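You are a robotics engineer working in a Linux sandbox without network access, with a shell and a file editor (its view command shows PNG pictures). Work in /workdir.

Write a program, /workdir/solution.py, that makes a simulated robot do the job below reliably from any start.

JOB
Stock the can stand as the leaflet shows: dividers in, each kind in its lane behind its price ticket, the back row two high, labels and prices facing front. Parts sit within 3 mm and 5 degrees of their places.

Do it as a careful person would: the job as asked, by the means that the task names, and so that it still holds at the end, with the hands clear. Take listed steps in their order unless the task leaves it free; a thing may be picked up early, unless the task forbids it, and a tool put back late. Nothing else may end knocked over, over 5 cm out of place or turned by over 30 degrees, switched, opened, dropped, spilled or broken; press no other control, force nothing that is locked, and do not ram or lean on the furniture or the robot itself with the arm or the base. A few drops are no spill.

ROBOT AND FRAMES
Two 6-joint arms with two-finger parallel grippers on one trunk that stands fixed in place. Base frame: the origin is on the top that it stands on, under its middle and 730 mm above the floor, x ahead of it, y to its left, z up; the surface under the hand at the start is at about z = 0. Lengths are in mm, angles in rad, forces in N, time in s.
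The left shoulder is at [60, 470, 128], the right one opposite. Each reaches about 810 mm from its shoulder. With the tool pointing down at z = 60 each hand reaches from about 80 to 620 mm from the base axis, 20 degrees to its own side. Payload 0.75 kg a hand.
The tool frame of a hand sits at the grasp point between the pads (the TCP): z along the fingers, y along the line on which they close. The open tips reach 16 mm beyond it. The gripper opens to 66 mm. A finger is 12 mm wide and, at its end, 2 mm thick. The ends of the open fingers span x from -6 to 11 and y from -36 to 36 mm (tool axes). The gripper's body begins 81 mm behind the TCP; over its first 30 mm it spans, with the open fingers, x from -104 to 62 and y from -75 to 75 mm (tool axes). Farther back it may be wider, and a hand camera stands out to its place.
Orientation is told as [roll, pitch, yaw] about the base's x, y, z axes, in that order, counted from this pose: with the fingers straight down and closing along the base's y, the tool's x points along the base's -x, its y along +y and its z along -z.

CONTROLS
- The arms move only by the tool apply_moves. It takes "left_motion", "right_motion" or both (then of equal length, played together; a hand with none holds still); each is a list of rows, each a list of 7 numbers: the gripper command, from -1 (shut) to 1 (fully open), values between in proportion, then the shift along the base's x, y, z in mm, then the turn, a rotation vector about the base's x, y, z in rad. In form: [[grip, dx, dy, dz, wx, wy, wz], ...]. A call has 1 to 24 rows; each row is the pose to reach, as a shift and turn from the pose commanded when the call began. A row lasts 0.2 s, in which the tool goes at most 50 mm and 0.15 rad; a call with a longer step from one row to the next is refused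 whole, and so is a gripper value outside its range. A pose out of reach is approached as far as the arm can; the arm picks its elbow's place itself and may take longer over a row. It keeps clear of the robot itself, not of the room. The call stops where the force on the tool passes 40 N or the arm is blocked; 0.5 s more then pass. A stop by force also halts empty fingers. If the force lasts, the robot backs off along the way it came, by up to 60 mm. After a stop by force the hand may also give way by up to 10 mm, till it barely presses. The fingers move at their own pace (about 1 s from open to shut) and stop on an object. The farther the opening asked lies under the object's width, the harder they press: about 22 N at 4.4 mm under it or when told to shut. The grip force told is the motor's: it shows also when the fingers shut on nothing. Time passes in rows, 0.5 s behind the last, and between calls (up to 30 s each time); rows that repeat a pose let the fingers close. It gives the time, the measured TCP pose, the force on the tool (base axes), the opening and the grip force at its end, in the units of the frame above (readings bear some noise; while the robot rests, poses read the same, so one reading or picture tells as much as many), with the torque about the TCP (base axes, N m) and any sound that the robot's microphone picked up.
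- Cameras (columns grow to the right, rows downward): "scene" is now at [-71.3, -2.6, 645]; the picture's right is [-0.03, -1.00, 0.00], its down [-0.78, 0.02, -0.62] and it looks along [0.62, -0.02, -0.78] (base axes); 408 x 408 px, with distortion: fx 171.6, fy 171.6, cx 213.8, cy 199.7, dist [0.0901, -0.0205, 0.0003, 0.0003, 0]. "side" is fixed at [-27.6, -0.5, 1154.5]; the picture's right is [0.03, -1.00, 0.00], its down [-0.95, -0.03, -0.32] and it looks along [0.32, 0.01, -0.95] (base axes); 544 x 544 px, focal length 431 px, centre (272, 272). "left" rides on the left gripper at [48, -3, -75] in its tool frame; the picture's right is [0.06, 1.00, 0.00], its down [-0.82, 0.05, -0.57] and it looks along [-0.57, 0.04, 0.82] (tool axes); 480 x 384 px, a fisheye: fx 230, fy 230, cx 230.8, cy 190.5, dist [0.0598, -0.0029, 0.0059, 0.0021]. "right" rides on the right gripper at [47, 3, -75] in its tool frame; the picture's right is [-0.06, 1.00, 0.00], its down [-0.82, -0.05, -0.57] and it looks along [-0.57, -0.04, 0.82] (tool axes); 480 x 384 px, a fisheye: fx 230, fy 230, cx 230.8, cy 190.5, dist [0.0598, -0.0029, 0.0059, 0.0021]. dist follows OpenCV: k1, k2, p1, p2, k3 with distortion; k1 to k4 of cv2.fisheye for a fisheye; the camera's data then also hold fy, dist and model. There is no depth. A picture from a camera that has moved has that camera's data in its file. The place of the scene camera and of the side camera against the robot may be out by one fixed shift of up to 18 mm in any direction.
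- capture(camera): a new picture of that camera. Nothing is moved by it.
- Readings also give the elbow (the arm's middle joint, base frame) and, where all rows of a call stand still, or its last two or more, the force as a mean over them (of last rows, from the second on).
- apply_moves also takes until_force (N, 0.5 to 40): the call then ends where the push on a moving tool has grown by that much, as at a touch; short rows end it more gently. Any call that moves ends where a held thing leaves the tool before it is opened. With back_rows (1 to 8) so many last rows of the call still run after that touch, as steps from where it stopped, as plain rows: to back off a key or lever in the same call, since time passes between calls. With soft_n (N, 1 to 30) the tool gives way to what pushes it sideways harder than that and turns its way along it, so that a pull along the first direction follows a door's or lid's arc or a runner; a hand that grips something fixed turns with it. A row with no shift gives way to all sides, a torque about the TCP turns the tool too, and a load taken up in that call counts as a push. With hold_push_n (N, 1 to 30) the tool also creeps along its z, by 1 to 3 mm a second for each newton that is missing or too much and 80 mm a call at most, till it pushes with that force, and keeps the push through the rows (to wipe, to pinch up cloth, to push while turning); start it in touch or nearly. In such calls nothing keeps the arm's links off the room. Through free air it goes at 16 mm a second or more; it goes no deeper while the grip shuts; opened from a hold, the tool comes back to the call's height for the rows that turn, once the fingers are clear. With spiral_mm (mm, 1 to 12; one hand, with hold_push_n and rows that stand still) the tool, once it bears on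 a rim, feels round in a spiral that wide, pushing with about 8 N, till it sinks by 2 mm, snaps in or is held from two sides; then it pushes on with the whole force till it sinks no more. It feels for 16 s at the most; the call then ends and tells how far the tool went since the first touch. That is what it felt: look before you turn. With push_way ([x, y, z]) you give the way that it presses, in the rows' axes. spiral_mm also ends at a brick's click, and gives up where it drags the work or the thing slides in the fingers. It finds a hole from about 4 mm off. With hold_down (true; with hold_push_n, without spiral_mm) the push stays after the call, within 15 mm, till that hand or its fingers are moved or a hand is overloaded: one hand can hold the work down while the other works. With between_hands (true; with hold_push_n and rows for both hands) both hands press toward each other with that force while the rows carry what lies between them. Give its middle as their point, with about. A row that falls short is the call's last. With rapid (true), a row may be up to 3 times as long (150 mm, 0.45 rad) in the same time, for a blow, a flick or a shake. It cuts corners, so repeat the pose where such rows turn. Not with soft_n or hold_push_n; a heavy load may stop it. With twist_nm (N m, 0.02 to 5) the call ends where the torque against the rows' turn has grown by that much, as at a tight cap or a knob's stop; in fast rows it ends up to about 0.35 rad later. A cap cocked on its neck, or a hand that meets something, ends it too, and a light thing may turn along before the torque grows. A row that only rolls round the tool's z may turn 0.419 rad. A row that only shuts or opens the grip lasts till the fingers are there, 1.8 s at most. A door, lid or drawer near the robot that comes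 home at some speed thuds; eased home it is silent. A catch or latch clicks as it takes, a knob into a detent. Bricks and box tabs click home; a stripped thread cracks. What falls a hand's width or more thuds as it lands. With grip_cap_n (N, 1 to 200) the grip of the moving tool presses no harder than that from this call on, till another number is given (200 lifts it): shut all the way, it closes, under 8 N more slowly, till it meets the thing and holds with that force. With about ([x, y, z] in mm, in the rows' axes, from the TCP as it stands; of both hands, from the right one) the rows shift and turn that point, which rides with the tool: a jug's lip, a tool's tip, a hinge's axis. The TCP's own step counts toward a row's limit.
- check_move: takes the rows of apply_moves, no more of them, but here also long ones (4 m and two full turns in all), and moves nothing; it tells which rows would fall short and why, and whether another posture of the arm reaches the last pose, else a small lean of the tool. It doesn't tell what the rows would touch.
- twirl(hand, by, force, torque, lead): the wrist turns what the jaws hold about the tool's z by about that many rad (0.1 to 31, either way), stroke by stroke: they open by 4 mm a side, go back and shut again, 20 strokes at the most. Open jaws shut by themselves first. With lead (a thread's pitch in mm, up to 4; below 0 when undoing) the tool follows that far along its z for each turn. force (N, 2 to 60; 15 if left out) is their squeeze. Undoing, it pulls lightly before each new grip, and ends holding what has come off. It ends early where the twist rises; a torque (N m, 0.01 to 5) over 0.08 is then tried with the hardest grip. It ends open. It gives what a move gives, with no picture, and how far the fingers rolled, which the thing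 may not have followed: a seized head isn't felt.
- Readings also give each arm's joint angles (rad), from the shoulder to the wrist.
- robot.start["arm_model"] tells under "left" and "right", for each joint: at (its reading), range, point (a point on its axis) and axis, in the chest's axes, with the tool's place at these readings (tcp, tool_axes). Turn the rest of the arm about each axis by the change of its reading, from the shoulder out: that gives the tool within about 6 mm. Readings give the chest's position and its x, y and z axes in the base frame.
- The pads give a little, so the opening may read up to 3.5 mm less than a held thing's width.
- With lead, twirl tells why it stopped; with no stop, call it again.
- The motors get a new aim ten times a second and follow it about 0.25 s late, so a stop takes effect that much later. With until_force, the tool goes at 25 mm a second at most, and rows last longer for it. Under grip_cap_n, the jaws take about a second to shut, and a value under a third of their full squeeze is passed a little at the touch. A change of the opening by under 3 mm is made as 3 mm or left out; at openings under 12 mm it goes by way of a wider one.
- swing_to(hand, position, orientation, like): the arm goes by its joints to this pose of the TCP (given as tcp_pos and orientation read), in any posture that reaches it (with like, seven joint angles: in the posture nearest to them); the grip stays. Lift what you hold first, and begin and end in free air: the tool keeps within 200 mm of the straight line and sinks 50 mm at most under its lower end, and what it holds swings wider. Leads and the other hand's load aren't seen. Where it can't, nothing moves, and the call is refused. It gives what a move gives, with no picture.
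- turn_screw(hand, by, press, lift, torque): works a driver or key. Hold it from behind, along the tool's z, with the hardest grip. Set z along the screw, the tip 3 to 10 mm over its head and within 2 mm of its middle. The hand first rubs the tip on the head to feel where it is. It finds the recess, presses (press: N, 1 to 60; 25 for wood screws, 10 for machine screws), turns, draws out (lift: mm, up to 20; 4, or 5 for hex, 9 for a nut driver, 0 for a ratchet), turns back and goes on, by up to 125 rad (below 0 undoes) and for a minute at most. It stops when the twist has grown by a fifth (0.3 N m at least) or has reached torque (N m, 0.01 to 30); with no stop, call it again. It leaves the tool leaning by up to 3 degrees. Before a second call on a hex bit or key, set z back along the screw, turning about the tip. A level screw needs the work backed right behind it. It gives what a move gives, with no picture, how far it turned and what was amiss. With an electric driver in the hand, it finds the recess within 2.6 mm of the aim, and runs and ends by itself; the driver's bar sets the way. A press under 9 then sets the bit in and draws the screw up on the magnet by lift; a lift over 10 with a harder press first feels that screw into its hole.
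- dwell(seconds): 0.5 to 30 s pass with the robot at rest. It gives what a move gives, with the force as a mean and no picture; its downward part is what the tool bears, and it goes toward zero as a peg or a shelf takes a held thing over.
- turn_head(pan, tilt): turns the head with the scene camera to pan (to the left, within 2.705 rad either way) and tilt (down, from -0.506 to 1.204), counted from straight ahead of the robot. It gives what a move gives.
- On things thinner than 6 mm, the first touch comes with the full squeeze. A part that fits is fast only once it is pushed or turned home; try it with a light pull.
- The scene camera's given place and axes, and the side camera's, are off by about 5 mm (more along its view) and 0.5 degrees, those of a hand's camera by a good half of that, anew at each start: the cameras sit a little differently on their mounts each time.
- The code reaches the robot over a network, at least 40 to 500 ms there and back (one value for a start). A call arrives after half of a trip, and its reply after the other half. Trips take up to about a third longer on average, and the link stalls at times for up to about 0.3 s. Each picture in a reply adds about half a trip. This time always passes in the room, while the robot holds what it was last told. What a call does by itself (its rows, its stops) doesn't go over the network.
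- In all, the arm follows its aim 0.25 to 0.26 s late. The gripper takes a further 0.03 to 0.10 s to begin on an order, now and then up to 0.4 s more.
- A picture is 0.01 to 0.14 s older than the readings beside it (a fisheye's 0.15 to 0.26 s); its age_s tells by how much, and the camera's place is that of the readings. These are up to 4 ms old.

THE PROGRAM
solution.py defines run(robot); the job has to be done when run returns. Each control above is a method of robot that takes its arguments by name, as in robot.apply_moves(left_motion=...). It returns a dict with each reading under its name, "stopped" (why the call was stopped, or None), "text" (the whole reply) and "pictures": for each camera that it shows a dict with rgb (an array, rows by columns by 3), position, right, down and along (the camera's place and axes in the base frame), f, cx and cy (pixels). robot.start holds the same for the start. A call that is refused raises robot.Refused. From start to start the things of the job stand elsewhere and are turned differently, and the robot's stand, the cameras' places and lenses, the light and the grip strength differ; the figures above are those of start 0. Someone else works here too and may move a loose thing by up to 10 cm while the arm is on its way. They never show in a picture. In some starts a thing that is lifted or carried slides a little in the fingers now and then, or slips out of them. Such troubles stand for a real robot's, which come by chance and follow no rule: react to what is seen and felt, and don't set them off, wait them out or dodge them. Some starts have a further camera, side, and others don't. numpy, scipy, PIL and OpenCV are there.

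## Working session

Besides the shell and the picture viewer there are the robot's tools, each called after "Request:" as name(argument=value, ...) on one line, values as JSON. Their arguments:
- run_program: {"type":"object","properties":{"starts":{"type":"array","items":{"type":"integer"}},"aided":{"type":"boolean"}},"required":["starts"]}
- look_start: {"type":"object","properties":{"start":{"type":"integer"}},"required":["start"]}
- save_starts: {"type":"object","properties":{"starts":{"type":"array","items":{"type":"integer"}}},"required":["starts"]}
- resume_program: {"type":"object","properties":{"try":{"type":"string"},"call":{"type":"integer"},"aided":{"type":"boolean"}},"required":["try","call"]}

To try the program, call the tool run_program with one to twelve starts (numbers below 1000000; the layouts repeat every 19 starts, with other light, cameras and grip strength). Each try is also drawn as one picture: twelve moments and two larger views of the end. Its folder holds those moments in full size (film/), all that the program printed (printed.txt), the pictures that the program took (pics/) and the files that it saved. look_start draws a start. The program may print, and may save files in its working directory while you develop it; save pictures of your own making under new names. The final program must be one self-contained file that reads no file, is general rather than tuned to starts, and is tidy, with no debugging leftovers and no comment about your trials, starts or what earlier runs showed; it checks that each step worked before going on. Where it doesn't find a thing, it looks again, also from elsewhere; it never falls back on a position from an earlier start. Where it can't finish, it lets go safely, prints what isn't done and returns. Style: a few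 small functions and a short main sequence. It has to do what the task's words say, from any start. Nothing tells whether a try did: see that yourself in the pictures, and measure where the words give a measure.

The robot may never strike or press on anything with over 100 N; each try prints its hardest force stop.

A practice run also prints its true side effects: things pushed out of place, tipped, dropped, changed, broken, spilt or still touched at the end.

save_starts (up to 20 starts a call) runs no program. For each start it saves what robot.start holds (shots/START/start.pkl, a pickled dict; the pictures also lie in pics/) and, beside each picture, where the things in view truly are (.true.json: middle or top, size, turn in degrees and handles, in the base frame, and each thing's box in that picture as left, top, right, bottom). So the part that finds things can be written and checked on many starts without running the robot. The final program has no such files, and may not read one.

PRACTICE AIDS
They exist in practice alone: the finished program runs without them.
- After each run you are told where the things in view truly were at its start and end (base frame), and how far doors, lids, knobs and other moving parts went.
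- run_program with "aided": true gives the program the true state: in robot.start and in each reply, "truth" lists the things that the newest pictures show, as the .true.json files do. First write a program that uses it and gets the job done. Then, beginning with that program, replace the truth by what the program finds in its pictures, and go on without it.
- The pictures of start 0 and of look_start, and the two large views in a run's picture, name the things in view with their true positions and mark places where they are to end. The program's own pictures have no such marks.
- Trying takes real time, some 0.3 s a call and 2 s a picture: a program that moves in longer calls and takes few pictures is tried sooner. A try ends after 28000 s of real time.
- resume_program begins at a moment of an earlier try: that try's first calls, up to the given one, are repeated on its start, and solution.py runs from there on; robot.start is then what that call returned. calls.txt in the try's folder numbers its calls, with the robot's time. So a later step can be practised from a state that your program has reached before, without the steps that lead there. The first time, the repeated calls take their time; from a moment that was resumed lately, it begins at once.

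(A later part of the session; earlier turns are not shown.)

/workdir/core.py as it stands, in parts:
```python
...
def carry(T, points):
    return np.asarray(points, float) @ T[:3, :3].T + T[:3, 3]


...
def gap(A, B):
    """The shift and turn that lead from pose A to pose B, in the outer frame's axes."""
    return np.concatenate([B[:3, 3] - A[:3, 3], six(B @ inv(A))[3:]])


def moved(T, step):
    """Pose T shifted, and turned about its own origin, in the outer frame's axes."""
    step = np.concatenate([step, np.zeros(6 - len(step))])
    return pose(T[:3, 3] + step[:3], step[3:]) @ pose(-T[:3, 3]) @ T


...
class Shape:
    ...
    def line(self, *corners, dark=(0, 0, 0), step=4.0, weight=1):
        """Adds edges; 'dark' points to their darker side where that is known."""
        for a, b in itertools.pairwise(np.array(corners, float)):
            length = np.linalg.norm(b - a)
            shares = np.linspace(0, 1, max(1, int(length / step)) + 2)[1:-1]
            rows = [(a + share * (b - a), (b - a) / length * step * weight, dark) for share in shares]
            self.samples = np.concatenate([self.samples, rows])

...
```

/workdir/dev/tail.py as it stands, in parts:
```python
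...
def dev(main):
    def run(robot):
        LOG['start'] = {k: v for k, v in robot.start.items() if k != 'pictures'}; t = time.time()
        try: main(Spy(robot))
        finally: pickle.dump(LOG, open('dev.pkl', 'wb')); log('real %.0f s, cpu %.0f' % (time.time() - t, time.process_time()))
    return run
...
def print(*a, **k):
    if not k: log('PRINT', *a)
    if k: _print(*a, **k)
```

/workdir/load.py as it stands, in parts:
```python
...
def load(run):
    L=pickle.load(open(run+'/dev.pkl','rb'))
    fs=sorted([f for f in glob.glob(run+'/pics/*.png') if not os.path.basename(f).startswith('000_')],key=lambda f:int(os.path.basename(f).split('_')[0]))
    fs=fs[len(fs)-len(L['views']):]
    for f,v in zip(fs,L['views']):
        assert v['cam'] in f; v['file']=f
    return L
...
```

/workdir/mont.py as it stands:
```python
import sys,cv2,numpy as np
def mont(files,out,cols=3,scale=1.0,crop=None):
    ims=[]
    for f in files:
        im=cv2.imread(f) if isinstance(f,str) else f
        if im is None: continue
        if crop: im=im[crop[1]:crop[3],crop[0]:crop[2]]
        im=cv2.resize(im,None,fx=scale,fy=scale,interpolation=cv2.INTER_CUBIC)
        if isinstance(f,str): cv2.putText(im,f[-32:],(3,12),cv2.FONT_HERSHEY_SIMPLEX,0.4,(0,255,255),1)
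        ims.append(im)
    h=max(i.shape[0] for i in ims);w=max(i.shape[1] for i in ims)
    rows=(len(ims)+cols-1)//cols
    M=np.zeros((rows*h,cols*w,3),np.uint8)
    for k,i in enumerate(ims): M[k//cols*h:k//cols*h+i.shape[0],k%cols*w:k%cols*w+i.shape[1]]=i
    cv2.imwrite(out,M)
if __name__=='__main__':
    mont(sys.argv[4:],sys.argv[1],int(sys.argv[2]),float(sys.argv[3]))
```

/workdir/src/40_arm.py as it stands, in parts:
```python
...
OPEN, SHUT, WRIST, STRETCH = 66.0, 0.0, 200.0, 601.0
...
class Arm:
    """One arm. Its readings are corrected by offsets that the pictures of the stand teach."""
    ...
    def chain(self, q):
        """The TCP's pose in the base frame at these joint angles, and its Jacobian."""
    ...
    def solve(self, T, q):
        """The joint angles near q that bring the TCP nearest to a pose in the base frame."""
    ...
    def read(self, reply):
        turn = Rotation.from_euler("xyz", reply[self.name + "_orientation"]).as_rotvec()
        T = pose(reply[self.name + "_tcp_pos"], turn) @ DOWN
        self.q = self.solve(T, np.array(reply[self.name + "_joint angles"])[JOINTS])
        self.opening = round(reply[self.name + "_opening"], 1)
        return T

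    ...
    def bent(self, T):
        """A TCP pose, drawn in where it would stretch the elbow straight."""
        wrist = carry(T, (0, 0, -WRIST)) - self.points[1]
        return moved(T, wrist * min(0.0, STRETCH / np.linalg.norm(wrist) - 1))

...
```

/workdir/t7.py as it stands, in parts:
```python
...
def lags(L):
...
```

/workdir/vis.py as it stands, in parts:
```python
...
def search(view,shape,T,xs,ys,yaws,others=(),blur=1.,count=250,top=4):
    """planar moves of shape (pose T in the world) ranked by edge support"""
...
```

View /workdir/v/a.png

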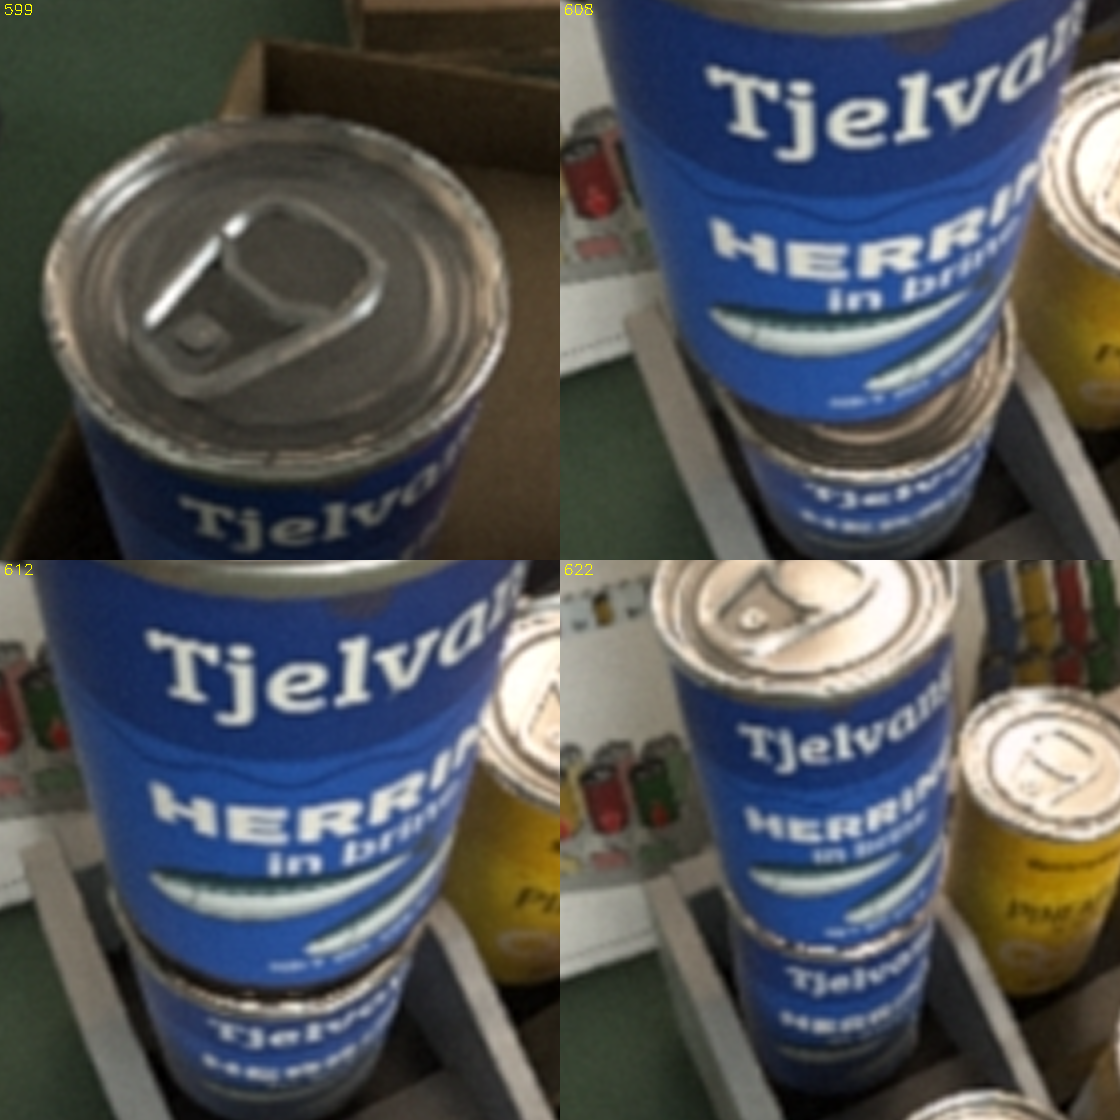

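```bash
cd /workdir && cat > t27.py <<'EOF'
from load import *
import re,sys
def nums(s): return np.array([float(x) for x in s.split()])
for run in sorted(glob.glob('runs/%s_start*'%sys.argv[1])):
    lines=open(run+'/dev.txt').read().split('\n'); lower={}; seen=set()
    for i,l in enumerate(lines):
        m=re.search(r'sight (\w+) can True .* pose \[([^]]*)\]',l)
        if m:
            p=nums(m.group(2))
            if abs(p[2]-53)<3 and abs(p[0]-131)<9 and abs(p[1])<120: lower[m.group(1)]=(p,l[l.find('TRUE'):] if 'TRUE' in l else '')
        if 'LET_GO' in l:
            ats=[(x,nums(re.search(r' at \[([^]]*)\]',x).group(1))) for x in lines[i-4:i] if ' at [' in x]
            if not ats or ats[-1][1][2]<120: continue
            nx=[x for x in lines[i:i+8] if 'sight' in x]
            if not nx: continue
            col=nx[0].split('sight ')[1].split()[0]
            if col not in lower or col in seen: continue
            seen.add(col)
            t=nx[0][nx[0].find('TRUE'):] if 'TRUE' in nx[0] else 'sup '+nx[0].split('sup ')[1][:4]
            print(run[9:],l.split()[0],col,'off',ats[-1][1][:2]-lower[col][0][:2],'z',ats[-1][1][2],'tilt',ats[-1][1][3:5],'|',t[5:],'| low',lower[col][0][:2],lower[col][1][5:22])
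EOF
python3 t27.py 018 | sed -E 's/ +/ /g; s/\[ /[/g'
```

```text
start0 [994 blue off [-1.6 2.5] z 141.1 tilt [0.5 0.7] | [426. 70. 183.] yaw 1 tilt 5 z 137.0 | low [130.9 101. ] [426. 71. 97.] 
start0 [1256 yellow off [-0.8 1.9] z 142.1 tilt [-0.2 0.1] | .55 | low [131.6 32.4] [427. 2. 97.] 
start1 [617 blue off [-0.4 -0.3] z 141.9 tilt [0. 0.7] | [426. 75. 183.] yaw -2 tilt 5 z 137.0 | low [131. 101.6] [426. 72. 97.] 
start1 [811 yellow off [-1. 0.3] z 138.7 tilt [-0.9 0.2] | .61 | low [132.4 34.2] [428. 4. 97.] 
start1 [856 red off [0.4 2.1] z 141.4 tilt [-0.5 0. ] | [427. -67. 181.] yaw 0 tilt 0 z 137.0 | low [131.8 -34.8] 
start10 [690 blue off [-1.9 1. ] z 141.9 tilt [-0.3 0.2] | [428. -28. 181.] yaw 0 tilt 0 z 137.0 | low [133.1 101.6] [428. -28. 97.] 
start10 [718 yellow off [-2. -1.5] z 141.8 tilt [-1.2 0.5] | .22 | low [132.4 34.3] [428. -96. 97.] 
start10 [906 red off [0.2 2.6] z 142.0 tilt [-0.1 0.1] | [429. -169. 181.] yaw 0 tilt 0 z 137.0 | low [132.6 -35.4] 
start11 [737 blue off [-1.3 -0.9] z 141.7 tilt [0.3 0.8] | [428. 76. 183.] yaw 1 tilt 5 z 137.0 | low [132.1 102.3] [428. 74. 97.] 
start11 [899 yellow off [1. -0.7] z 141.4 tilt [-0.4 -0.4] | .57 | low [131.4 34.9] [427. 4. 97.] 
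start11 [948 red off [-0.7 -2.7] z 142.1 tilt [0. -0.1] | [427. -61. 184.] yaw 2 tilt 6 z 137.0 | low [131.9 -32.6] 
start11 [974 green off [3.2 0.5] z 142.5 tilt [0.1 0.1] | .52 | low [130.6 -103.2] [426. -134. 97
start14 [954 blue off [0.3 -0.4] z 141.8 tilt [0.2 0.5] | [426. 74. 181.] yaw 1 tilt 0 z 137.0 | low [131.6 102.4] [427. 73. 97.] 
start3 [675 blue off [-0.3 -1.3] z 141.6 tilt [0.5 0.9] | [377. 73. 181.] yaw 4 tilt 0 z 137.0 | low [132.1 102.4] [377. 72. 97.] 
start3 [703 yellow off [-0.6 -0.3] z 140.8 tilt [-0.4 0.3] | .45 | low [132.8 33.4] [378. 3. 97.] 
start3 [815 red off [2.1 1.7] z 143.7 tilt [0.6 0.5] | [381. -67. 183.] yaw -10 tilt 5 z 136.0 | low [130.7 -32.4] [376. -63. 97.] 
start3 [954 green off [0.9 1.9] z 141.3 tilt [-0.4 0.8] | [376. -133. 181.] yaw 0 tilt 0 z 137.0 | low [131.9 -102.2] 
start4 [792 blue off [2.6 -0.5] z 141.7 tilt [0.1 -0. ] | [427. 22. 181.] yaw 1 tilt 0 z 137.0 | low [131.5 101. ] [427. 22. 97.] 
start4 [817 yellow off [-1. 0.9] z 138.1 tilt [-0.4 0.7] | .44 | low [131. 33.3] [427. -47. 97.] 
start4 [1038 red off [2.6 0.4] z 142.9 tilt [-0. 0.9] | [425. -114. 183.] yaw 3 tilt 5 z 136.0 | low [131.9 -32.9] 
start4 [1065 green off [0.9 0.1] z 143.1 tilt [-0.1 0.8] | [424. -185. 183.] yaw -1 tilt 5 z 136.0 | low [130.9 -102.5] 
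start5 [907 blue off [0.1 -0.2] z 141.4 tilt [0.3 0.1] | [426. 22. 181.] yaw 1 tilt 0 z 137.0 | low [130.6 101.5] [426. 22. 97.] 
start5 [1232 yellow off [0.8 0.4] z 141.9 tilt [-0.4 0.4] | [425. -46. 181.] yaw 2 tilt 0 z 137.0 | low [130.6 35.1] 
start6 [691 blue off [-0.3 -1.5] z 141.2 tilt [0.3 0.2] | [428. 23. 181.] yaw 4 tilt 0 z 137.0 | low [132.6 101.7] [428. 22. 97.] 
start6 [718 yellow off [1.6 0.7] z 142.0 tilt [-0.4 -0.1] | .47 | low [130.3 33.6] [426. -47. 97.] 
start6 [917 red off [1.2 0.2] z 141.9 tilt [-0.1 0.8] | [426. -116. 183.] yaw -2 tilt 5 z 136.0 | low [132. -32.8] 
start7 [724 blue off [2.2 -1. ] z 142.7 tilt [-0.1 -0.1] | [427. 22. 181.] yaw -3 tilt 0 z 137.0 | low [131.9 102.1] [427. 22. 97.] 
start7 [867 yellow off [0. -2.] z 141.4 tilt [-0.6 0.3] | .37 | low [131.5 35.2] [427. -45. 97.] 
start8 [671 blue off [0.3 1.8] z 141.1 tilt [0.5 0. ] | [422. 72. 184.] yaw 1 tilt 6 z 137.0 | low [130.6 101.8] [425. 72. 97.] 
start8 [944 yellow off [4.5 2. ] z 142.2 tilt [-0.6 -0.7] | .54 | low [131.4 34.5] [427. 4. 97.] 
start8 [1033 red off [1.2 0.3] z 142.5 tilt [-0.3 0.3] | [426. -63. 181.] yaw -4 tilt 0 z 137.0 | low [131.2 -34.5] 
start9 [647 blue off [1.4 -1.4] z 141.0 tilt [1. 0.] | [425. 75. 181.] yaw 0 tilt 0 z 137.0 | low [131.3 102.8] [426. 73. 97.] 
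start9 [793 yellow off [-0.8 0.3] z 142.1 tilt [-0.3 0. ] | .40 | low [131.8 34.2] [427. 3. 97.] 
```

View /workdir/runs/018_start3/film.png

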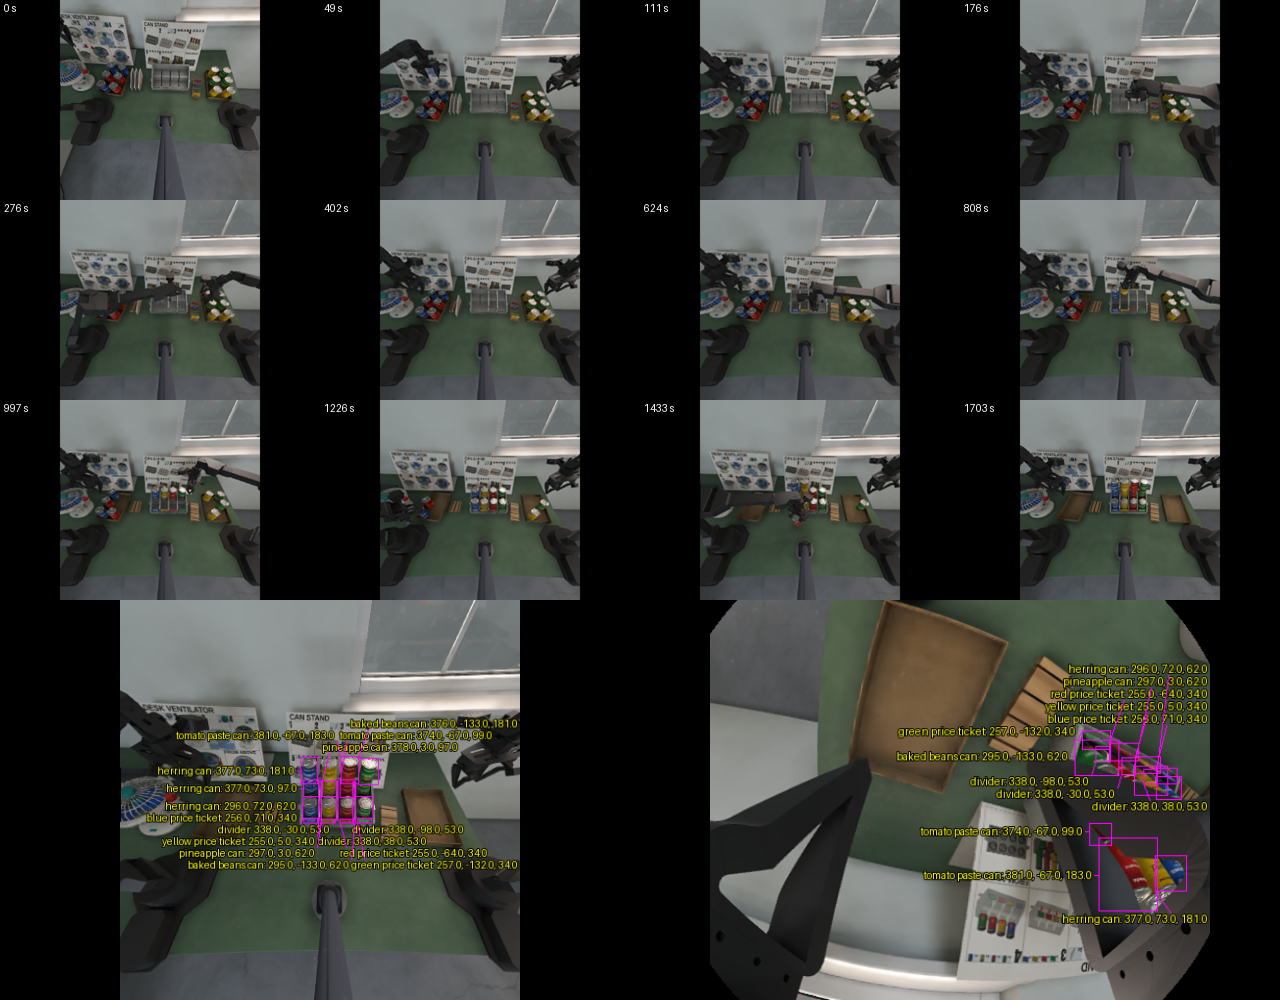

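```bash
cd /workdir; echo S9; ./lg 018_start9 380 399 'look' 190 | cut -c1-175; echo S0; ./lg 018_start0 446 461 'look|glide' 190; echo S11;  ./lg 018_start11 58 73 'look' 160
```

```text
S9
[380] glide left [8.4 340.6 104.9] miss [-2.3 0.5 -4.4 0.3 0.5 -0.2] op 66.1 F [-5.4, 4.4, -0.9]
[381] sight red can True sup 0.79 amt 119 tint [57 60] pose [8.5 340.8 5. 0. -0. 26. ] step [0.2 0.2 0. 0. -0. -0. ] 
[383] dip -3.1 did [0.2 0.1 1.8 -0.2 -0.4 -0.1] at [7.6 340.4 102.9] Fz -5.0
[384] glide left [8.5 340.8 68. ] miss [1.2 -1.7 2.8 -0.1 -0.6 -0.1] op 61.9 F [0.7, 1.2, 4.7]
[385] nudge [-1. 1.5] did [-1. 1.9 -1.7 0.5 0.4 0.5] at [8.7 340.9 69. ] Fz 3.5
[387] glide left [8.3 340.9 101.7] miss [-1.4 -0.1 -2.9 -0. 0.6 -0.4] op 52.4 F [1.9, -1.6, -8.0]
[388] hold sup 0.77 amt 136 op 52.4 step [0.4 0. 0.5 0. -0.2 -0. ] pose [7. 341.2 34.5 0.1 0.2 25.6] 
[388] PUT
[390] glide left [131.4 -34.2 187.3] miss [6. -1. -21.6 1.6 0.8 0.7] op 52.4 F [14.0, -17.6, 2.7]
[391] WIDE fit wins over 0.31
[391] hold sup 0.51 amt 111 op 52.4 step [10.3 -0.1 -12.8 -0. 15.8 0. ] pose [133.7 -19. 106.9 16.8 4.9 0.7] 
[392] glide left [131.2 -33.1 168.6] miss [-0.8 -0.1 1.3 -0.2 0. -0.1] op 52.4 F [9.2, -11.8, -1.0]
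[393] glide left [131.2 -33.1 121.6] miss [-1.1 -3.5 31.6 -3.2 -2. 0.1] op 52.4 F [4.8, -11.1, 15.3]
[394] hold sup 0.56 amt 93 op 52.4 step [3.5 -0.3 -6.4 0. 6.4 -0. ] pose [131.4 -35.3 92. 2.9 -0.2 0.1] 
[395] glide left [131.5 -33.5 120. ] miss [-4.4 -6.4 22.3 -1.6 -1.7 -0.9] op 52.6 F [4.1, -13.2, 18.3]
[396] glide left [131.5 -33.5 120. ] miss [1.3 0.2 6.2 0.3 -2.2 -1. ] op 42.3 F [-3.8, -2.2, 28.7]
[397] glide left [131.5 -33.5 120. ] miss [1.3 0.8 6.9 -0.2 -1.4 -0.9] op 41.2 F [-0.7, -5.1, 30.9]
[397] PRINT the left hand does not get to where it is sent
[398] TEXT ['stopped in row 4 (left hand): the held thing left the tool; the commanded pose is now the measured one']
[398] PRINT the red can has left the left hand
S0
[449] sight yellow can True sup 0.73 amt 78 tint [63 68] pose [131.6 32.4 52.9 0. -0. 0. ] step [1. 0.4 -0. 0. -0. -0. ] TRUE [427. 2. 97.] yaw 1 tilt 0 z 53.0
[449] label -76 match 0.40
[449] ===== red can
[449] PLAN red can left head -90 tilt 35 from [7.1 336.7 5.9 1. ] to [131.4 -34.1 52.9 0. ]
[452] sight red can True sup 0.63 amt 59 tint [27 34] pose [7.5 337.9 5.1 -0.2 -0.1 1. ] step [0.5 1.1 -0.9 -0. 0. -0. ] TRUE [304. 306. 48.] yaw 1 tilt 0 z 4.0
[452] label 1 match 0.98
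[452] TAKE
[454] sight red can True sup 0.75 amt 105 tint [50 60] pose [7.1 337.3 4.2 0. 0. 2. ] step [-0.5 -0.6 -0.8 0. 0. 0. ] TRUE [304. 306. 48.] yaw 1 tilt 0 z 4.0
[457] nudge [1.5 -0.4] did [1. -1. -0.4 -0.3 -0.4 -0.3] at [6.3 336.7 68.5] Fz 3.7
[460] hold sup 0.66 amt 122 op 52.5 step [0.5 -0.1 1.1 0.1 0.2 -0.1] pose [2.8 337.9 32.5 0.6 0.2 1.8] TRUE [299. 307. 77.] yaw 1 tilt 1 z 32.0
[460] PUT
[460] PRINT the left hand has no clear way
[461] PRINT the left hand has no clear way
S11
[59] glide left [111.5 253.3 70.8] miss [-0.4 0.8 2.2 -0.2 0.2 0.1] op 18.1 F [1.0, -0.9, 3.8]
[61] glide left [111.6 254.7 105.1] miss [-1. 0.6 -3.5 0.2 0.6 -0. ] op 5.0 F [0.1, -1.1, -6.4]
[62] hold sup 0.72 amt 62 op 5.0 step [-0. -0.2 0. -0. -0. -0. ] pose [101.2 257.4 37.1 0.1 1.1 -12.6] TRUE [399. 225. 82.] yaw -13 tilt 1 z 36.0
[62] PUT
[63] glide left [93.2 0.2 173.3] miss [1.2 -3.5 12.5 -0.6 -1.3 -0. ] op 4.9 F [3.3, -7.0, 4.5]
[64] hold sup 0.80 amt 61 op 4.9 step [-0.1 -0.1 0.1 -0. -0.1 -0. ] pose [86.2 -5.2 120.8 -0.9 -1.4 0.1] TRUE [381. -34. 166.] yaw 0 tilt 2 z 119.0
[64] WATCH
[65] glide right [50. -209.1 160. ] miss [-1.8 -0.5 -2.8 0.2 1.1 0.2] op 65.9 F [-6.1, -2.3, -1.0]
[66] hold sup 0.63 amt 88 op 4.9 step [0.7 0. -0.1 -0. -0.1 -0. ] pose [85.6 -5.2 120.5 -0.9 -1.5 0.1] TRUE [381. -34. 165.] yaw 0 tilt 2 z 118.0
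[67] glide left [93.9 0.1 133.2] miss [0.3 1.5 -7.9 0.6 -0.1 -0.1] op 4.9 F [1.1, -2.6, 0.6]
[68] hold sup 0.80 amt 61 op 4.9 step [-0.1 -0.1 0.1 0. -0.1 0. ] pose [85.5 1.6 60.3 0.6 -0.3 -0.2] TRUE [382. -29. 106.] yaw 0 tilt 1 z 61.0
[69] dip -5.4 did [0.1 0.6 -0.6 0. 0. 0.1] at [85.6 2.1 59.7 0.6 -0.2 -0.1] Fz 6.5
[70] dip -5.9 did [-0.2 0.2 -0.1 -0.1 0.2 0.1] at [85.4 2.4 59.7 0.6 -0. 0. ] Fz -2.7
[71] dip -6.0 did [-0.1 0.2 0.6 -0.1 0.1 0.1] at [85.3 2.6 60.3 0.5 0.1 0.1] Fz -1.8
[71] PRINT the left hand does not get to where it is sent
[72] glide left [94.8 2.1 140.8] miss [0.6 -0.3 5.4 -0.5 -0.3 -0. ] op 4.9 F [-6.2, 13.7, -6.3]
[73] glide left [93.9 0.1 173.6] miss [-0.4 -0.6 -0.4 -0.1 -0.1 -0.1] op 4.9 F [-7.8, 17.5, -6.2]
```

```bash
cd /workdir && echo S14; ./lg 018_start14 45 100 'look' 170
```

```text
S14
[45] glide right [142. -390. 200.] miss [-0.4 1. 0.1 0.7 0.6 -0. ] op 66.0 F [-3.4, 0.0, -0.5]
[47] glide right [52.4 -400. 200. ] miss [0. 0.6 2.7 0.3 -0.3 0.2] op 66.0 F [7.6, 0.2, 3.4]
[49] glide right [-37.3 -400. 200. ] miss [0.6 -0.5 3.2 -0.1 -0.6 0.1] op 66.0 F [7.4, 0.9, 2.5]
[51] glide right [-117.4 -390. 200. ] miss [-0.1 1.2 2.6 -0.2 -0.5 -0.4] op 66.0 F [5.1, 1.1, 3.6]
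[52] label -1 match 0.91
[52] label 13 match 0.88
[52] label -13 match 0.94
[52] label 34 match 0.67
[52] label 54 match 0.84
[52] label -53 match 0.90
[52] label -13 match 0.62
[52] label -53 match 0.93
[52] label 28 match 0.87
[52] label -50 match 0.82
[52] label -24 match 0.88
[52] label -28 match 0.86
[52] found white divider 0.80 [59.1 188.9 6.9 4.4]
[52] found white divider 0.78 [54.8 245.3 6.9 4.7]
[52] found white divider 0.76 [56.4 216.6 7.1 4.1]
[52] found red can 0.75 [28.7 365.3 5.9 -1. ]
[52] found red can 0.75 [-54.5 370.2 5.5 13. ]
[52] found yellow ticket 0.75 [21.5 -206.5 6.9 -17.9]
[52] found red can 0.74 [33.7 449. 5.1 -13. ]
[52] found yellow can 0.72 [-23.5 -425.3 5.4 34. ]
[52] found yellow can 0.72 [-23.4 -341.8 4.6 54. ]
[52] found blue can 0.72 [111.4 360.5 5.5 -53. ]
[52] found yellow can 0.72 [142.9 -341.8 5.5 -13. ]
[52] found blue can 0.70 [116.7 443.9 5.2 -53. ]
[52] found blue can 0.69 [-49.6 453.3 5.6 28. ]
[52] found green ticket 0.67 [56.9 -218.6 6.9 -18.1]
[52] found blue ticket 0.64 [97.6 -231.1 5.8 -18. ]
[52] found green can 0.62 [142.9 -425. 5.4 -50. ]
[52] found red ticket 0.61 [135.3 -243.3 5.7 -19.3]
[52] found green can 0.51 [59.8 -425.2 5. -24. ]
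[52] found green can 0.50 [59.6 -341.9 4.9 -28. ]
[52] ===== white divider
[52] PLAN white divider left head 0 tilt 30 from [56.4 216.6 7.1 4.1] to [91.5 68.2 8. 0. ]
[53] glide right [-37.4 -328. 260. ] miss [-0.2 -1.1 -4. -0. 0.5 -0.2] op 66.0 F [-4.2, -2.7, -5.2]
[54] glide left [2.2 258.2 126.2] miss [-1.7 2.9 -1.2 0.9 -0.2 -0.1] op 66.0 F [-2.4, 4.1, 0.5]
[55] sight white divider True sup 0.82 amt 121 tint [48 48] pose [57.2 217.3 7.2 0.2 -0. 4.5] step [0.8 0.7 0.1 0.5 0.1 0.4] TRUE [354. 186. 52.] yaw 4 tilt 0 z 7.0
[55] TAKE
[56] glide left [66.2 217.8 109.2] miss [-1.5 0.1 -4.1 0.4 0.2 -0.3] op 66.0 F [-3.9, 6.6, 0.1]
[57] sight white divider True sup 0.78 amt 106 tint [41 41] pose [55.9 217.5 6.8 0.3 0.1 4.7] step [-1.3 0.2 -0.4 0.1 0.2 0.2] TRUE [354. 186. 52.] yaw 4 tilt 0 z 7.0
[59] glide left [65.1 217.9 70.8] miss [0.2 0.2 0.1 -0.1 -0.4 0.2] op 18.2 F [0.1, -2.0, 4.1]
[61] glide left [65.1 218.7 103.3] miss [-0.3 -1.3 -0.7 0. 0.5 -0.3] op 4.9 F [0.9, -0.8, -5.6]
[62] WIDE fit wins over 0.52
[62] hold sup 0.65 amt 78 op 4.9 step [3.5 -0.3 -6.7 -0. 2.4 -0. ] pose [48.8 215.4 42.8 -0.1 3. 4.6] TRUE [353. 186. 84.] yaw 4 tilt 1 z 39.0
[62] PUT
[63] glide left [97.5 68.5 168.1] miss [1.9 0.2 -6.2 -0. -0. 0.3] op 4.9 F [0.8, -1.2, 3.2]
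[64] hold sup 0.73 amt 78 op 4.9 step [-0.1 -0.4 0.1 -0.1 -0.1 -0.1] pose [87. 67.2 101.2 -0.1 -0.3 0.2] TRUE [388. 38. 143.] yaw 0 tilt 2 z 95.0
[64] WATCH
[65] glide right [50. -137.2 160. ] miss [-1.6 -0. -4.5 -0.1 0.5 0.5] op 66.0 F [-3.8, -3.6, -0.9]
[66] hold sup 0.63 amt 90 op 4.9 step [-3.7 -0. 5.9 0. -2.3 0. ] pose [93.3 67.2 98.3 -0.1 -2.5 0.2] TRUE [388. 38. 142.] yaw 0 tilt 2 z 94.0
[67] glide left [93.7 68.6 130.4] miss [-1.8 -2.8 10. -0.5 -0.8 -0.3] op 4.9 F [-3.7, -1.6, 10.9]
[68] WIDE fit wins over 0.38
[68] hold sup 0.76 amt 92 op 4.9 step [-21.9 0. 12.3 -0. -20.7 -0.1] pose [109.1 65.3 77.8 -0.7 -21.5 -0.3] TRUE [387. 36. 122.] yaw 0 tilt 20 z 55.0
[69] glide left [91.6 68.2 131. ] miss [-3.9 -2.3 0.4 -0.2 0.3 0.2] op 4.9 F [-11.9, 11.1, 4.2]
[70] glide left [91.6 68.2 131. ] miss [-3.6 -2.4 0.6 -0.1 0.3 -0.5] op 4.9 F [-13.1, 9.2, 5.0]
[71] glide left [91.6 68.2 131. ] miss [-3.5 -2.3 0.6 -0.1 0.3 -0.5] op 4.9 F [-14.5, 6.6, 8.6]
[72] glide left [91.6 68.2 131. ] miss [-3.5 -2.2 0.6 -0.2 0.2 -0.4] op 4.9 F [-5.7, -8.1, 18.4]
[73] nudge [3.2 2. ] did [-0. 0.1 -0. -0. -0. 0. ] at [80.7 65.9 67.8 -0.2 0.2 -0.4] Fz 17.9
[74] nudge [3.2 1.9] did [0.3 0.3 -0. 0.1 -0.2 0.2] at [81. 66.2 67.7 -0.1 0. -0.2] Fz 19.2
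[75] nudge [2.9 1.7] did [9. 4.1 0.4 0.7 -1.8 0.9] at [90.1 70.3 68.1 0.6 -1.7 0.8] Fz 12.0
[76] dip 6.5 did [-1.2 0.1 -6.2 0.4 0.3 0. ] at [88.9 70.4 62. 1. -1.4 0.8] Fz 9.9
[77] feel [-4.4 -2.2 0. 1.5 3.5] did [-3.7 -0.3 -8.5 0.5 1.3 0.3] at [85.2 70.1 53.5 1.5 -0.1 1. ] Fz 4.7
[77] WORK True
[77] ENTER white divider True
[78] glide left [92.6 68.2 109.9] miss [-0.7 1. 4.8 -0.1 -0.1 0. ] op 4.9 F [-4.0, -10.9, 9.6]
[79] glide left [100.6 68.2 104.9] miss [-7.9 -1.3 -1.7 0.3 0.9 -0.7] op 4.9 F [-26.3, 14.9, 3.5]
[80] TEXT ['stops so far: 1, the hardest at 46 N', 'stopped in row 7 (left hand): the force on the tool passed its limit at 46 N (the readings are from after the stop); t
[80] PRINT the left arm was stopped in row 7 (left hand): the force on the tool passed its limit at 46 N (the readings are from after the stop); the commanded pose is now
[81] glide left [93.9 67.1 169.5] miss [0.7 -1.4 -4. 0. 0.1 0.2] op 4.9 F [-8.3, 12.6, -5.7]
[82] glide left [91.6 68.2 171.9] miss [-0.4 -0.9 1.2 0.3 0.2 -0.2] op 4.9 F [-8.5, 12.9, -6.6]
[83] hold sup 0.41 amt 92 op 4.9 step [-0. -0.2 0. -0. -0. -0. ] pose [83.7 67.1 109.4 0.1 0.2 -0.3] TRUE [397. 37. 163.] yaw 0 tilt 59 z 80.0
[83] WATCH
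[84] hold sup 0.26 amt 91 op 4.9 step [-3.2 0. 0.9 -0. 0.2 0. ] pose [83.7 67.1 109.4 0.1 0.2 -0.3] TRUE [397. 37. 163.] yaw 0 tilt 59 z 80.0
[85] glide left [91.6 68.4 131.5] miss [2.6 2.5 17.3 -1.2 -1.6 0. ] op 4.9 F [7.2, -7.6, 7.5]
[86] hold sup 0.42 amt 92 op 4.9 step [-0.1 -0.1 -0. -0. -0. -0.1] pose [89. 69.1 84.5 -1.3 -1.6 0.1] TRUE [401. 41. 139.] yaw 0 tilt 61 z 55.0
[87] glide left [91.6 68.3 131. ] miss [3.5 0.3 12.3 -1. -1.2 0.2] op 4.9 F [-0.9, 3.9, 19.7]
[88] glide left [91.6 68.3 131. ] miss [-6.1 -1.7 -25.7 1.9 2.3 -0.2] op 4.9 F [0.8, -1.5, 3.5]
[89] glide left [91.6 68.3 131. ] miss [-0.1 0.2 -6.3 0.4 0.8 -0.2] op 4.9 F [3.0, -4.4, -3.2]
[90] dip -5.0 did [1.6 -0.2 4.7 -0.4 -0.5 -0.1] at [85.1 68.7 65.6 0. 0.2 -0.2] Fz -4.5
[91] dip 4.0 did [-0.1 -0. 0.2 0. 0.1 0.1] at [85. 68.7 65.8 0. 0.3 -0.1] Fz 0.4
[92] feel [-0.6 -0.5 0. 1.5 3.5] did [-0.6 -0.8 -4.9 0.1 0.5 0. ] at [84.4 67.9 60.9 0.2 0.8 -0.1] Fz -4.3
[93] feel [0. 0. 0. 1.5 3.5] did [-0.1 0.4 -4.3 0.3 0.1 -0. ] at [84.4 68.3 56.6 0.5 0.9 -0.1] Fz -3.2
[93] WORK True
[93] ENTER white divider True
[94] glide left [92.6 68.3 109.9] miss [-1.8 -0.3 -1.4 0.4 0.2 -0. ] op 4.9 F [7.9, -13.7, 2.2]
[95] glide left [100.6 68.3 104.9] miss [-2.8 0.3 -0.5 -0.1 0. 0. ] op 4.9 F [-6.8, 9.4, -1.3]
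[96] glide left [99.6 68.3 67.9] miss [-0.1 -0.5 13. -1. -1. 0.2] op 4.9 F [-1.6, -2.8, 11.5]
[97] glide left [99.4 67.8 170.9] miss [2.4 0.9 -0.8 0. 0.3 0.4] op 4.9 F [-9.5, 11.4, -6.0]
[98] glide left [91.6 68.3 171.9] miss [-3.7 -3.4 -1.2 0.1 -0. -0.1] op 4.9 F [8.7, -12.9, 2.6]
[99] hold sup 0.30 amt 90 op 4.9 step [0. 0.1 -0. -0. 0. 0.1] pose [80.8 65.4 107. 0.1 0. -0.2] 
[99] WATCH
[100] hold sup 0.31 amt 85 op 4.9 step [4.5 0. -0.9 -0. 4.2 -0. ] pose [80.8 65.4 107. 0.1 0. -0.2] 
```

```bash
cd /workdir && cat t24.py; head -5 runs/018_start9/calls.txt | cut -c1-300; ls runs/018_start9; sed -n 392,394p runs/018_start9/calls.txt | cut -c1-300
```

```text
from load import *
import sys
class R: pass
for run in sys.argv[1:]:
    L=pickle.load(open(run+'/dev.pkl','rb')); r=R(); r.start=dict(L['start']); r.start['pictures']={n:dict(rgb=np.zeros((8,8,3),np.uint8),position=(0,0,0),right=(1,0,0),down=(0,1,0),along=(0,0,1),f=1,cx=1,cy=1) for n in('left','right')}
    for n in 'left','right':
        a=Arm(r,n,np.zeros(27),slice(3,15)); C=a.read(r.start); out=[]
        d=lambda T: np.linalg.norm(carry(T,(0,0,-WRIST))-a.points[1])
        for m in L['moves']:
            if m['arm']!=n: continue
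            P=a.chain(m['q0']+m['lag0'])[0]; Cs=[moved(C,gap(P,a.chain(q)[0])) for q in m['aims']]; C=Cs[-1]
            out.append((m['call'],max(map(d,Cs)),d(C),d(a.chain(m['q'])[0]),*d6g(a.chain(m['q'])[0],C))) if 0 else out.append((m['call'],max(map(d,Cs)),d(C),d(a.chain(m['q'])[0]),*gap(a.chain(m['q'])[0],C)[:3]))
        out=np.array(out); print(run,n); print(out[np.argsort(-out[:,1])[:4]].round(1))
1 1.2 s turn_head
2 1.3 s capture
3 3.7 s apply_moves
4 7.5 s apply_moves
5 7.7 s capture
calls.txt
dev.pkl
dev.txt
film
film.png
pics
printed.txt
solution.py
392 719.2 s apply_moves
393 721.3 s apply_moves
394 721.4 s capture
```

```bash
cd /workdir && cat > t28.py <<'EOF'
# true joint aims against reached joints -> lags.pkl
from load import *
import sys
from multiprocessing import Pool
class R: pass
def fake(L):
    r=R(); r.start=dict(L['start']); r.start['pictures']={n:dict(rgb=np.zeros((8,8,3),np.uint8),position=(0,0,0),right=(1,0,0),down=(0,1,0),along=(0,0,1),f=1,cx=1,cy=1) for n in('left','right')}
    return r
def one(run):
    L=pickle.load(open(run+'/dev.pkl','rb')); r=fake(L); out=[]
    stops=[int(l[1:].split()[0]) for l in open(run+'/dev.txt') if 'TEXT' in l and 'stopped' in l]
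    for n in 'left','right':
        a=Arm(r,n,np.zeros(27),slice(3,15)); C=a.aim; A=a.q.copy(); first=True
        for m in L['moves']:
            if m['arm']!=n: continue
            P=a.chain(m['q0']+m['lag0'])[0]; As=[A]
            for q in m['aims']:
                T=a.bent(moved(C,gap(P,a.chain(q)[0]))); As.append(a.solve(T,As[-1]))
            C=T; A=As[-1]
            if m['call'] in stops: C=a.chain(m['q'])[0]; A=m['q']; continue
            out.append(dict(run=run,arm=n,call=m['call'],As=np.array(As),q0=m['q0'],q=m['q'],load=m['held'] and m['opening']>30,held=m['held'],want=m['aims'][-1]))
    return out
if __name__=='__main__':
    with Pool(2) as p: D=sum(p.map(one,sorted(glob.glob('runs/018_start*'))),[])
    pickle.dump(D,open('lags.pkl','wb')); print(len(D))
EOF
time OMP_NUM_THREADS=1 python3 t28.py; cat plot.py | head -30; python3 -c "import matplotlib" 
```

```text
9524
import numpy as np,cv2
def plots(series,out,cols=3,w=420,h=260):
    ims=[]
    for title,curves in series:
        im=np.full((h,w,3),255,np.uint8); X=np.concatenate([np.asarray(c[0],float) for c in curves]); Y=np.concatenate([np.asarray(c[1],float) for c in curves])
        x0,x1,y0,y1=X.min(),X.max()+1e-9,Y.min(),Y.max()+1e-9
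        for (x,y),col in zip(curves,[(200,0,0),(0,0,220),(0,150,0),(0,150,200),(150,0,150),(100,100,100)]*5):
            P=np.c_[15+(np.asarray(x)-x0)/(x1-x0)*(w-30),h-15-(np.asarray(y)-y0)/(y1-y0)*(h-45)].astype(np.int32)
            cv2.polylines(im,[P],False,col,1,cv2.LINE_AA)
            for p in P: cv2.circle(im,tuple(int(a) for a in p),2,col,-1)
        cv2.putText(im,f'{title} x[{x0:.3g},{x1:.3g}] y[{y0:.3g},{y1:.3g}]',(4,14),cv2.FONT_HERSHEY_SIMPLEX,.45,(0,0,0),1); ims.append(im)
    from mont import mont; mont(ims,out,cols)
real	0m24.902s
user	0m43.480s
sys	0m0.276s
Traceback (most recent call last):
  File "<string>", line 1, in <module>
    import matplotlib
ModuleNotFoundError: No module named 'matplotlib'
```

```bash
cd /workdir && cat > t29.py <<'EOF'
from load import *
from t28 import fake
from mont import mont
D=pickle.load(open('lags.pkl','rb'))
def scatter(title,x,y,c,w=480,h=330,yr=None):
    im=np.full((h,w,3),255,np.uint8); x0,x1=np.min(x),np.max(x); y0,y1=yr or np.percentile(y,[.3,99.7])
    for a,b,k in zip(x,y,c): cv2.circle(im,(int(15+(a-x0)/(x1-x0)*(w-30)),int(h-15-(b-y0)/(y1-y0)*(h-45))),1,[(200,0,0),(0,0,220),(0,170,0),(0,170,230),(120,120,120)][k],-1)
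    yy=int(h-15-(0-y0)/(y1-y0)*(h-45)); cv2.line(im,(0,yy),(w,yy),(0,0,0))
    cv2.putText(im,f'{title} x[{x0:.3g},{x1:.3g}] y[{y0:.3g},{y1:.3g}]',(4,14),0,.45,(0,0,0),1); return im
ARM={}
def arm_of(d):
    k=d['run'],d['arm']
    if k not in ARM: ARM[k]=Arm(fake(pickle.load(open(d['run']+'/dev.pkl','rb'))),d['arm'],np.zeros(27),slice(3,15))
    return ARM[k]
def levers(a,q):
    T,J=a.chain(q); return np.abs(J[2]),J
if __name__=='__main__':
  ims=[]
  for run,arm in (('9','left'),('11','left'),('4','right')):
    E=[d for d in D if d['run'].endswith('start'+run) and d['arm']==arm and len(d['As'])>1]
    for j in 1,2,4:
        x=[-arm_of(d).chain(d['q'])[1][2,j] for d in E]; y=[1000*(d['As'][-1]-d['q'])[j] for d in E]
        c=[int(d['As'][-1][j]>d['As'][-2][j])+2*int(d['load']) if abs(d['As'][-1][j]-d['As'][-2][j])>1e-5 else 4 for d in E]
        ims.append(scatter(f'{run}{arm} j{j}',x,y,c))
  mont(ims,'v/a.png',3)
EOF
python3 t29.py
```

```text
(no output)
```

View /workdir/v/a.png

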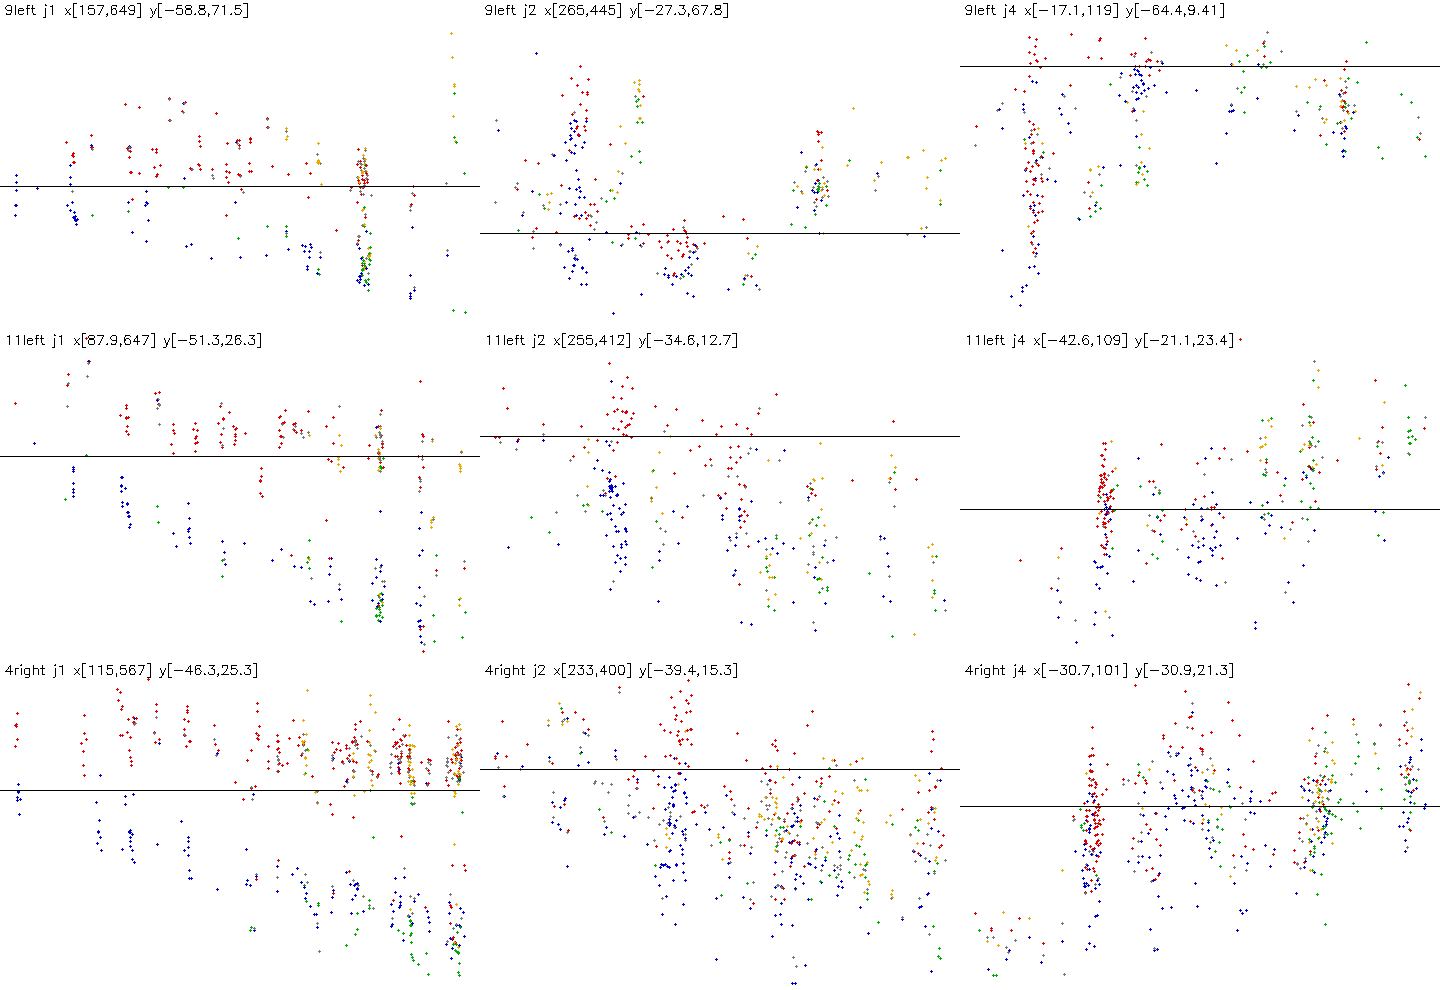

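```bash
cd /workdir && cat > t30.py <<'EOF'
from t29 import *
ims=[]
for run,arm in (('9','left'),('11','left'),('4','right')):
    E=[d for d in D if d['run'].endswith('start'+run) and d['arm']==arm and len(d['As'])>1]
    x=[d['call'] for d in E]; a=arm_of(E[0])
    w=lambda q: np.linalg.norm(carry(a.chain(q)[0],(0,0,-WRIST))-a.points[1])
    c=[int(d['As'][-1][1]>d['As'][-2][1])+2*int(d['load']) for d in E]
    ims.append(scatter(f'{run}{arm} wrist dist aim-q',x,[w(d['As'][-1])-w(d['q']) for d in E],c))
    ims.append(scatter(f'{run}{arm} j0',x,[1000*(d['As'][-1]-d['q'])[0] for d in E],[int(d['As'][-1][0]>d['As'][-2][0]) for d in E]))
    ims.append(scatter(f'{run}{arm} j4',x,[1000*(d['As'][-1]-d['q'])[4] for d in E],[int(d['As'][-1][4]>d['As'][-2][4]) for d in E]))
mont(ims,'v/a.png',3)
EOF
python3 t30.py
```

```text
(no output)
```

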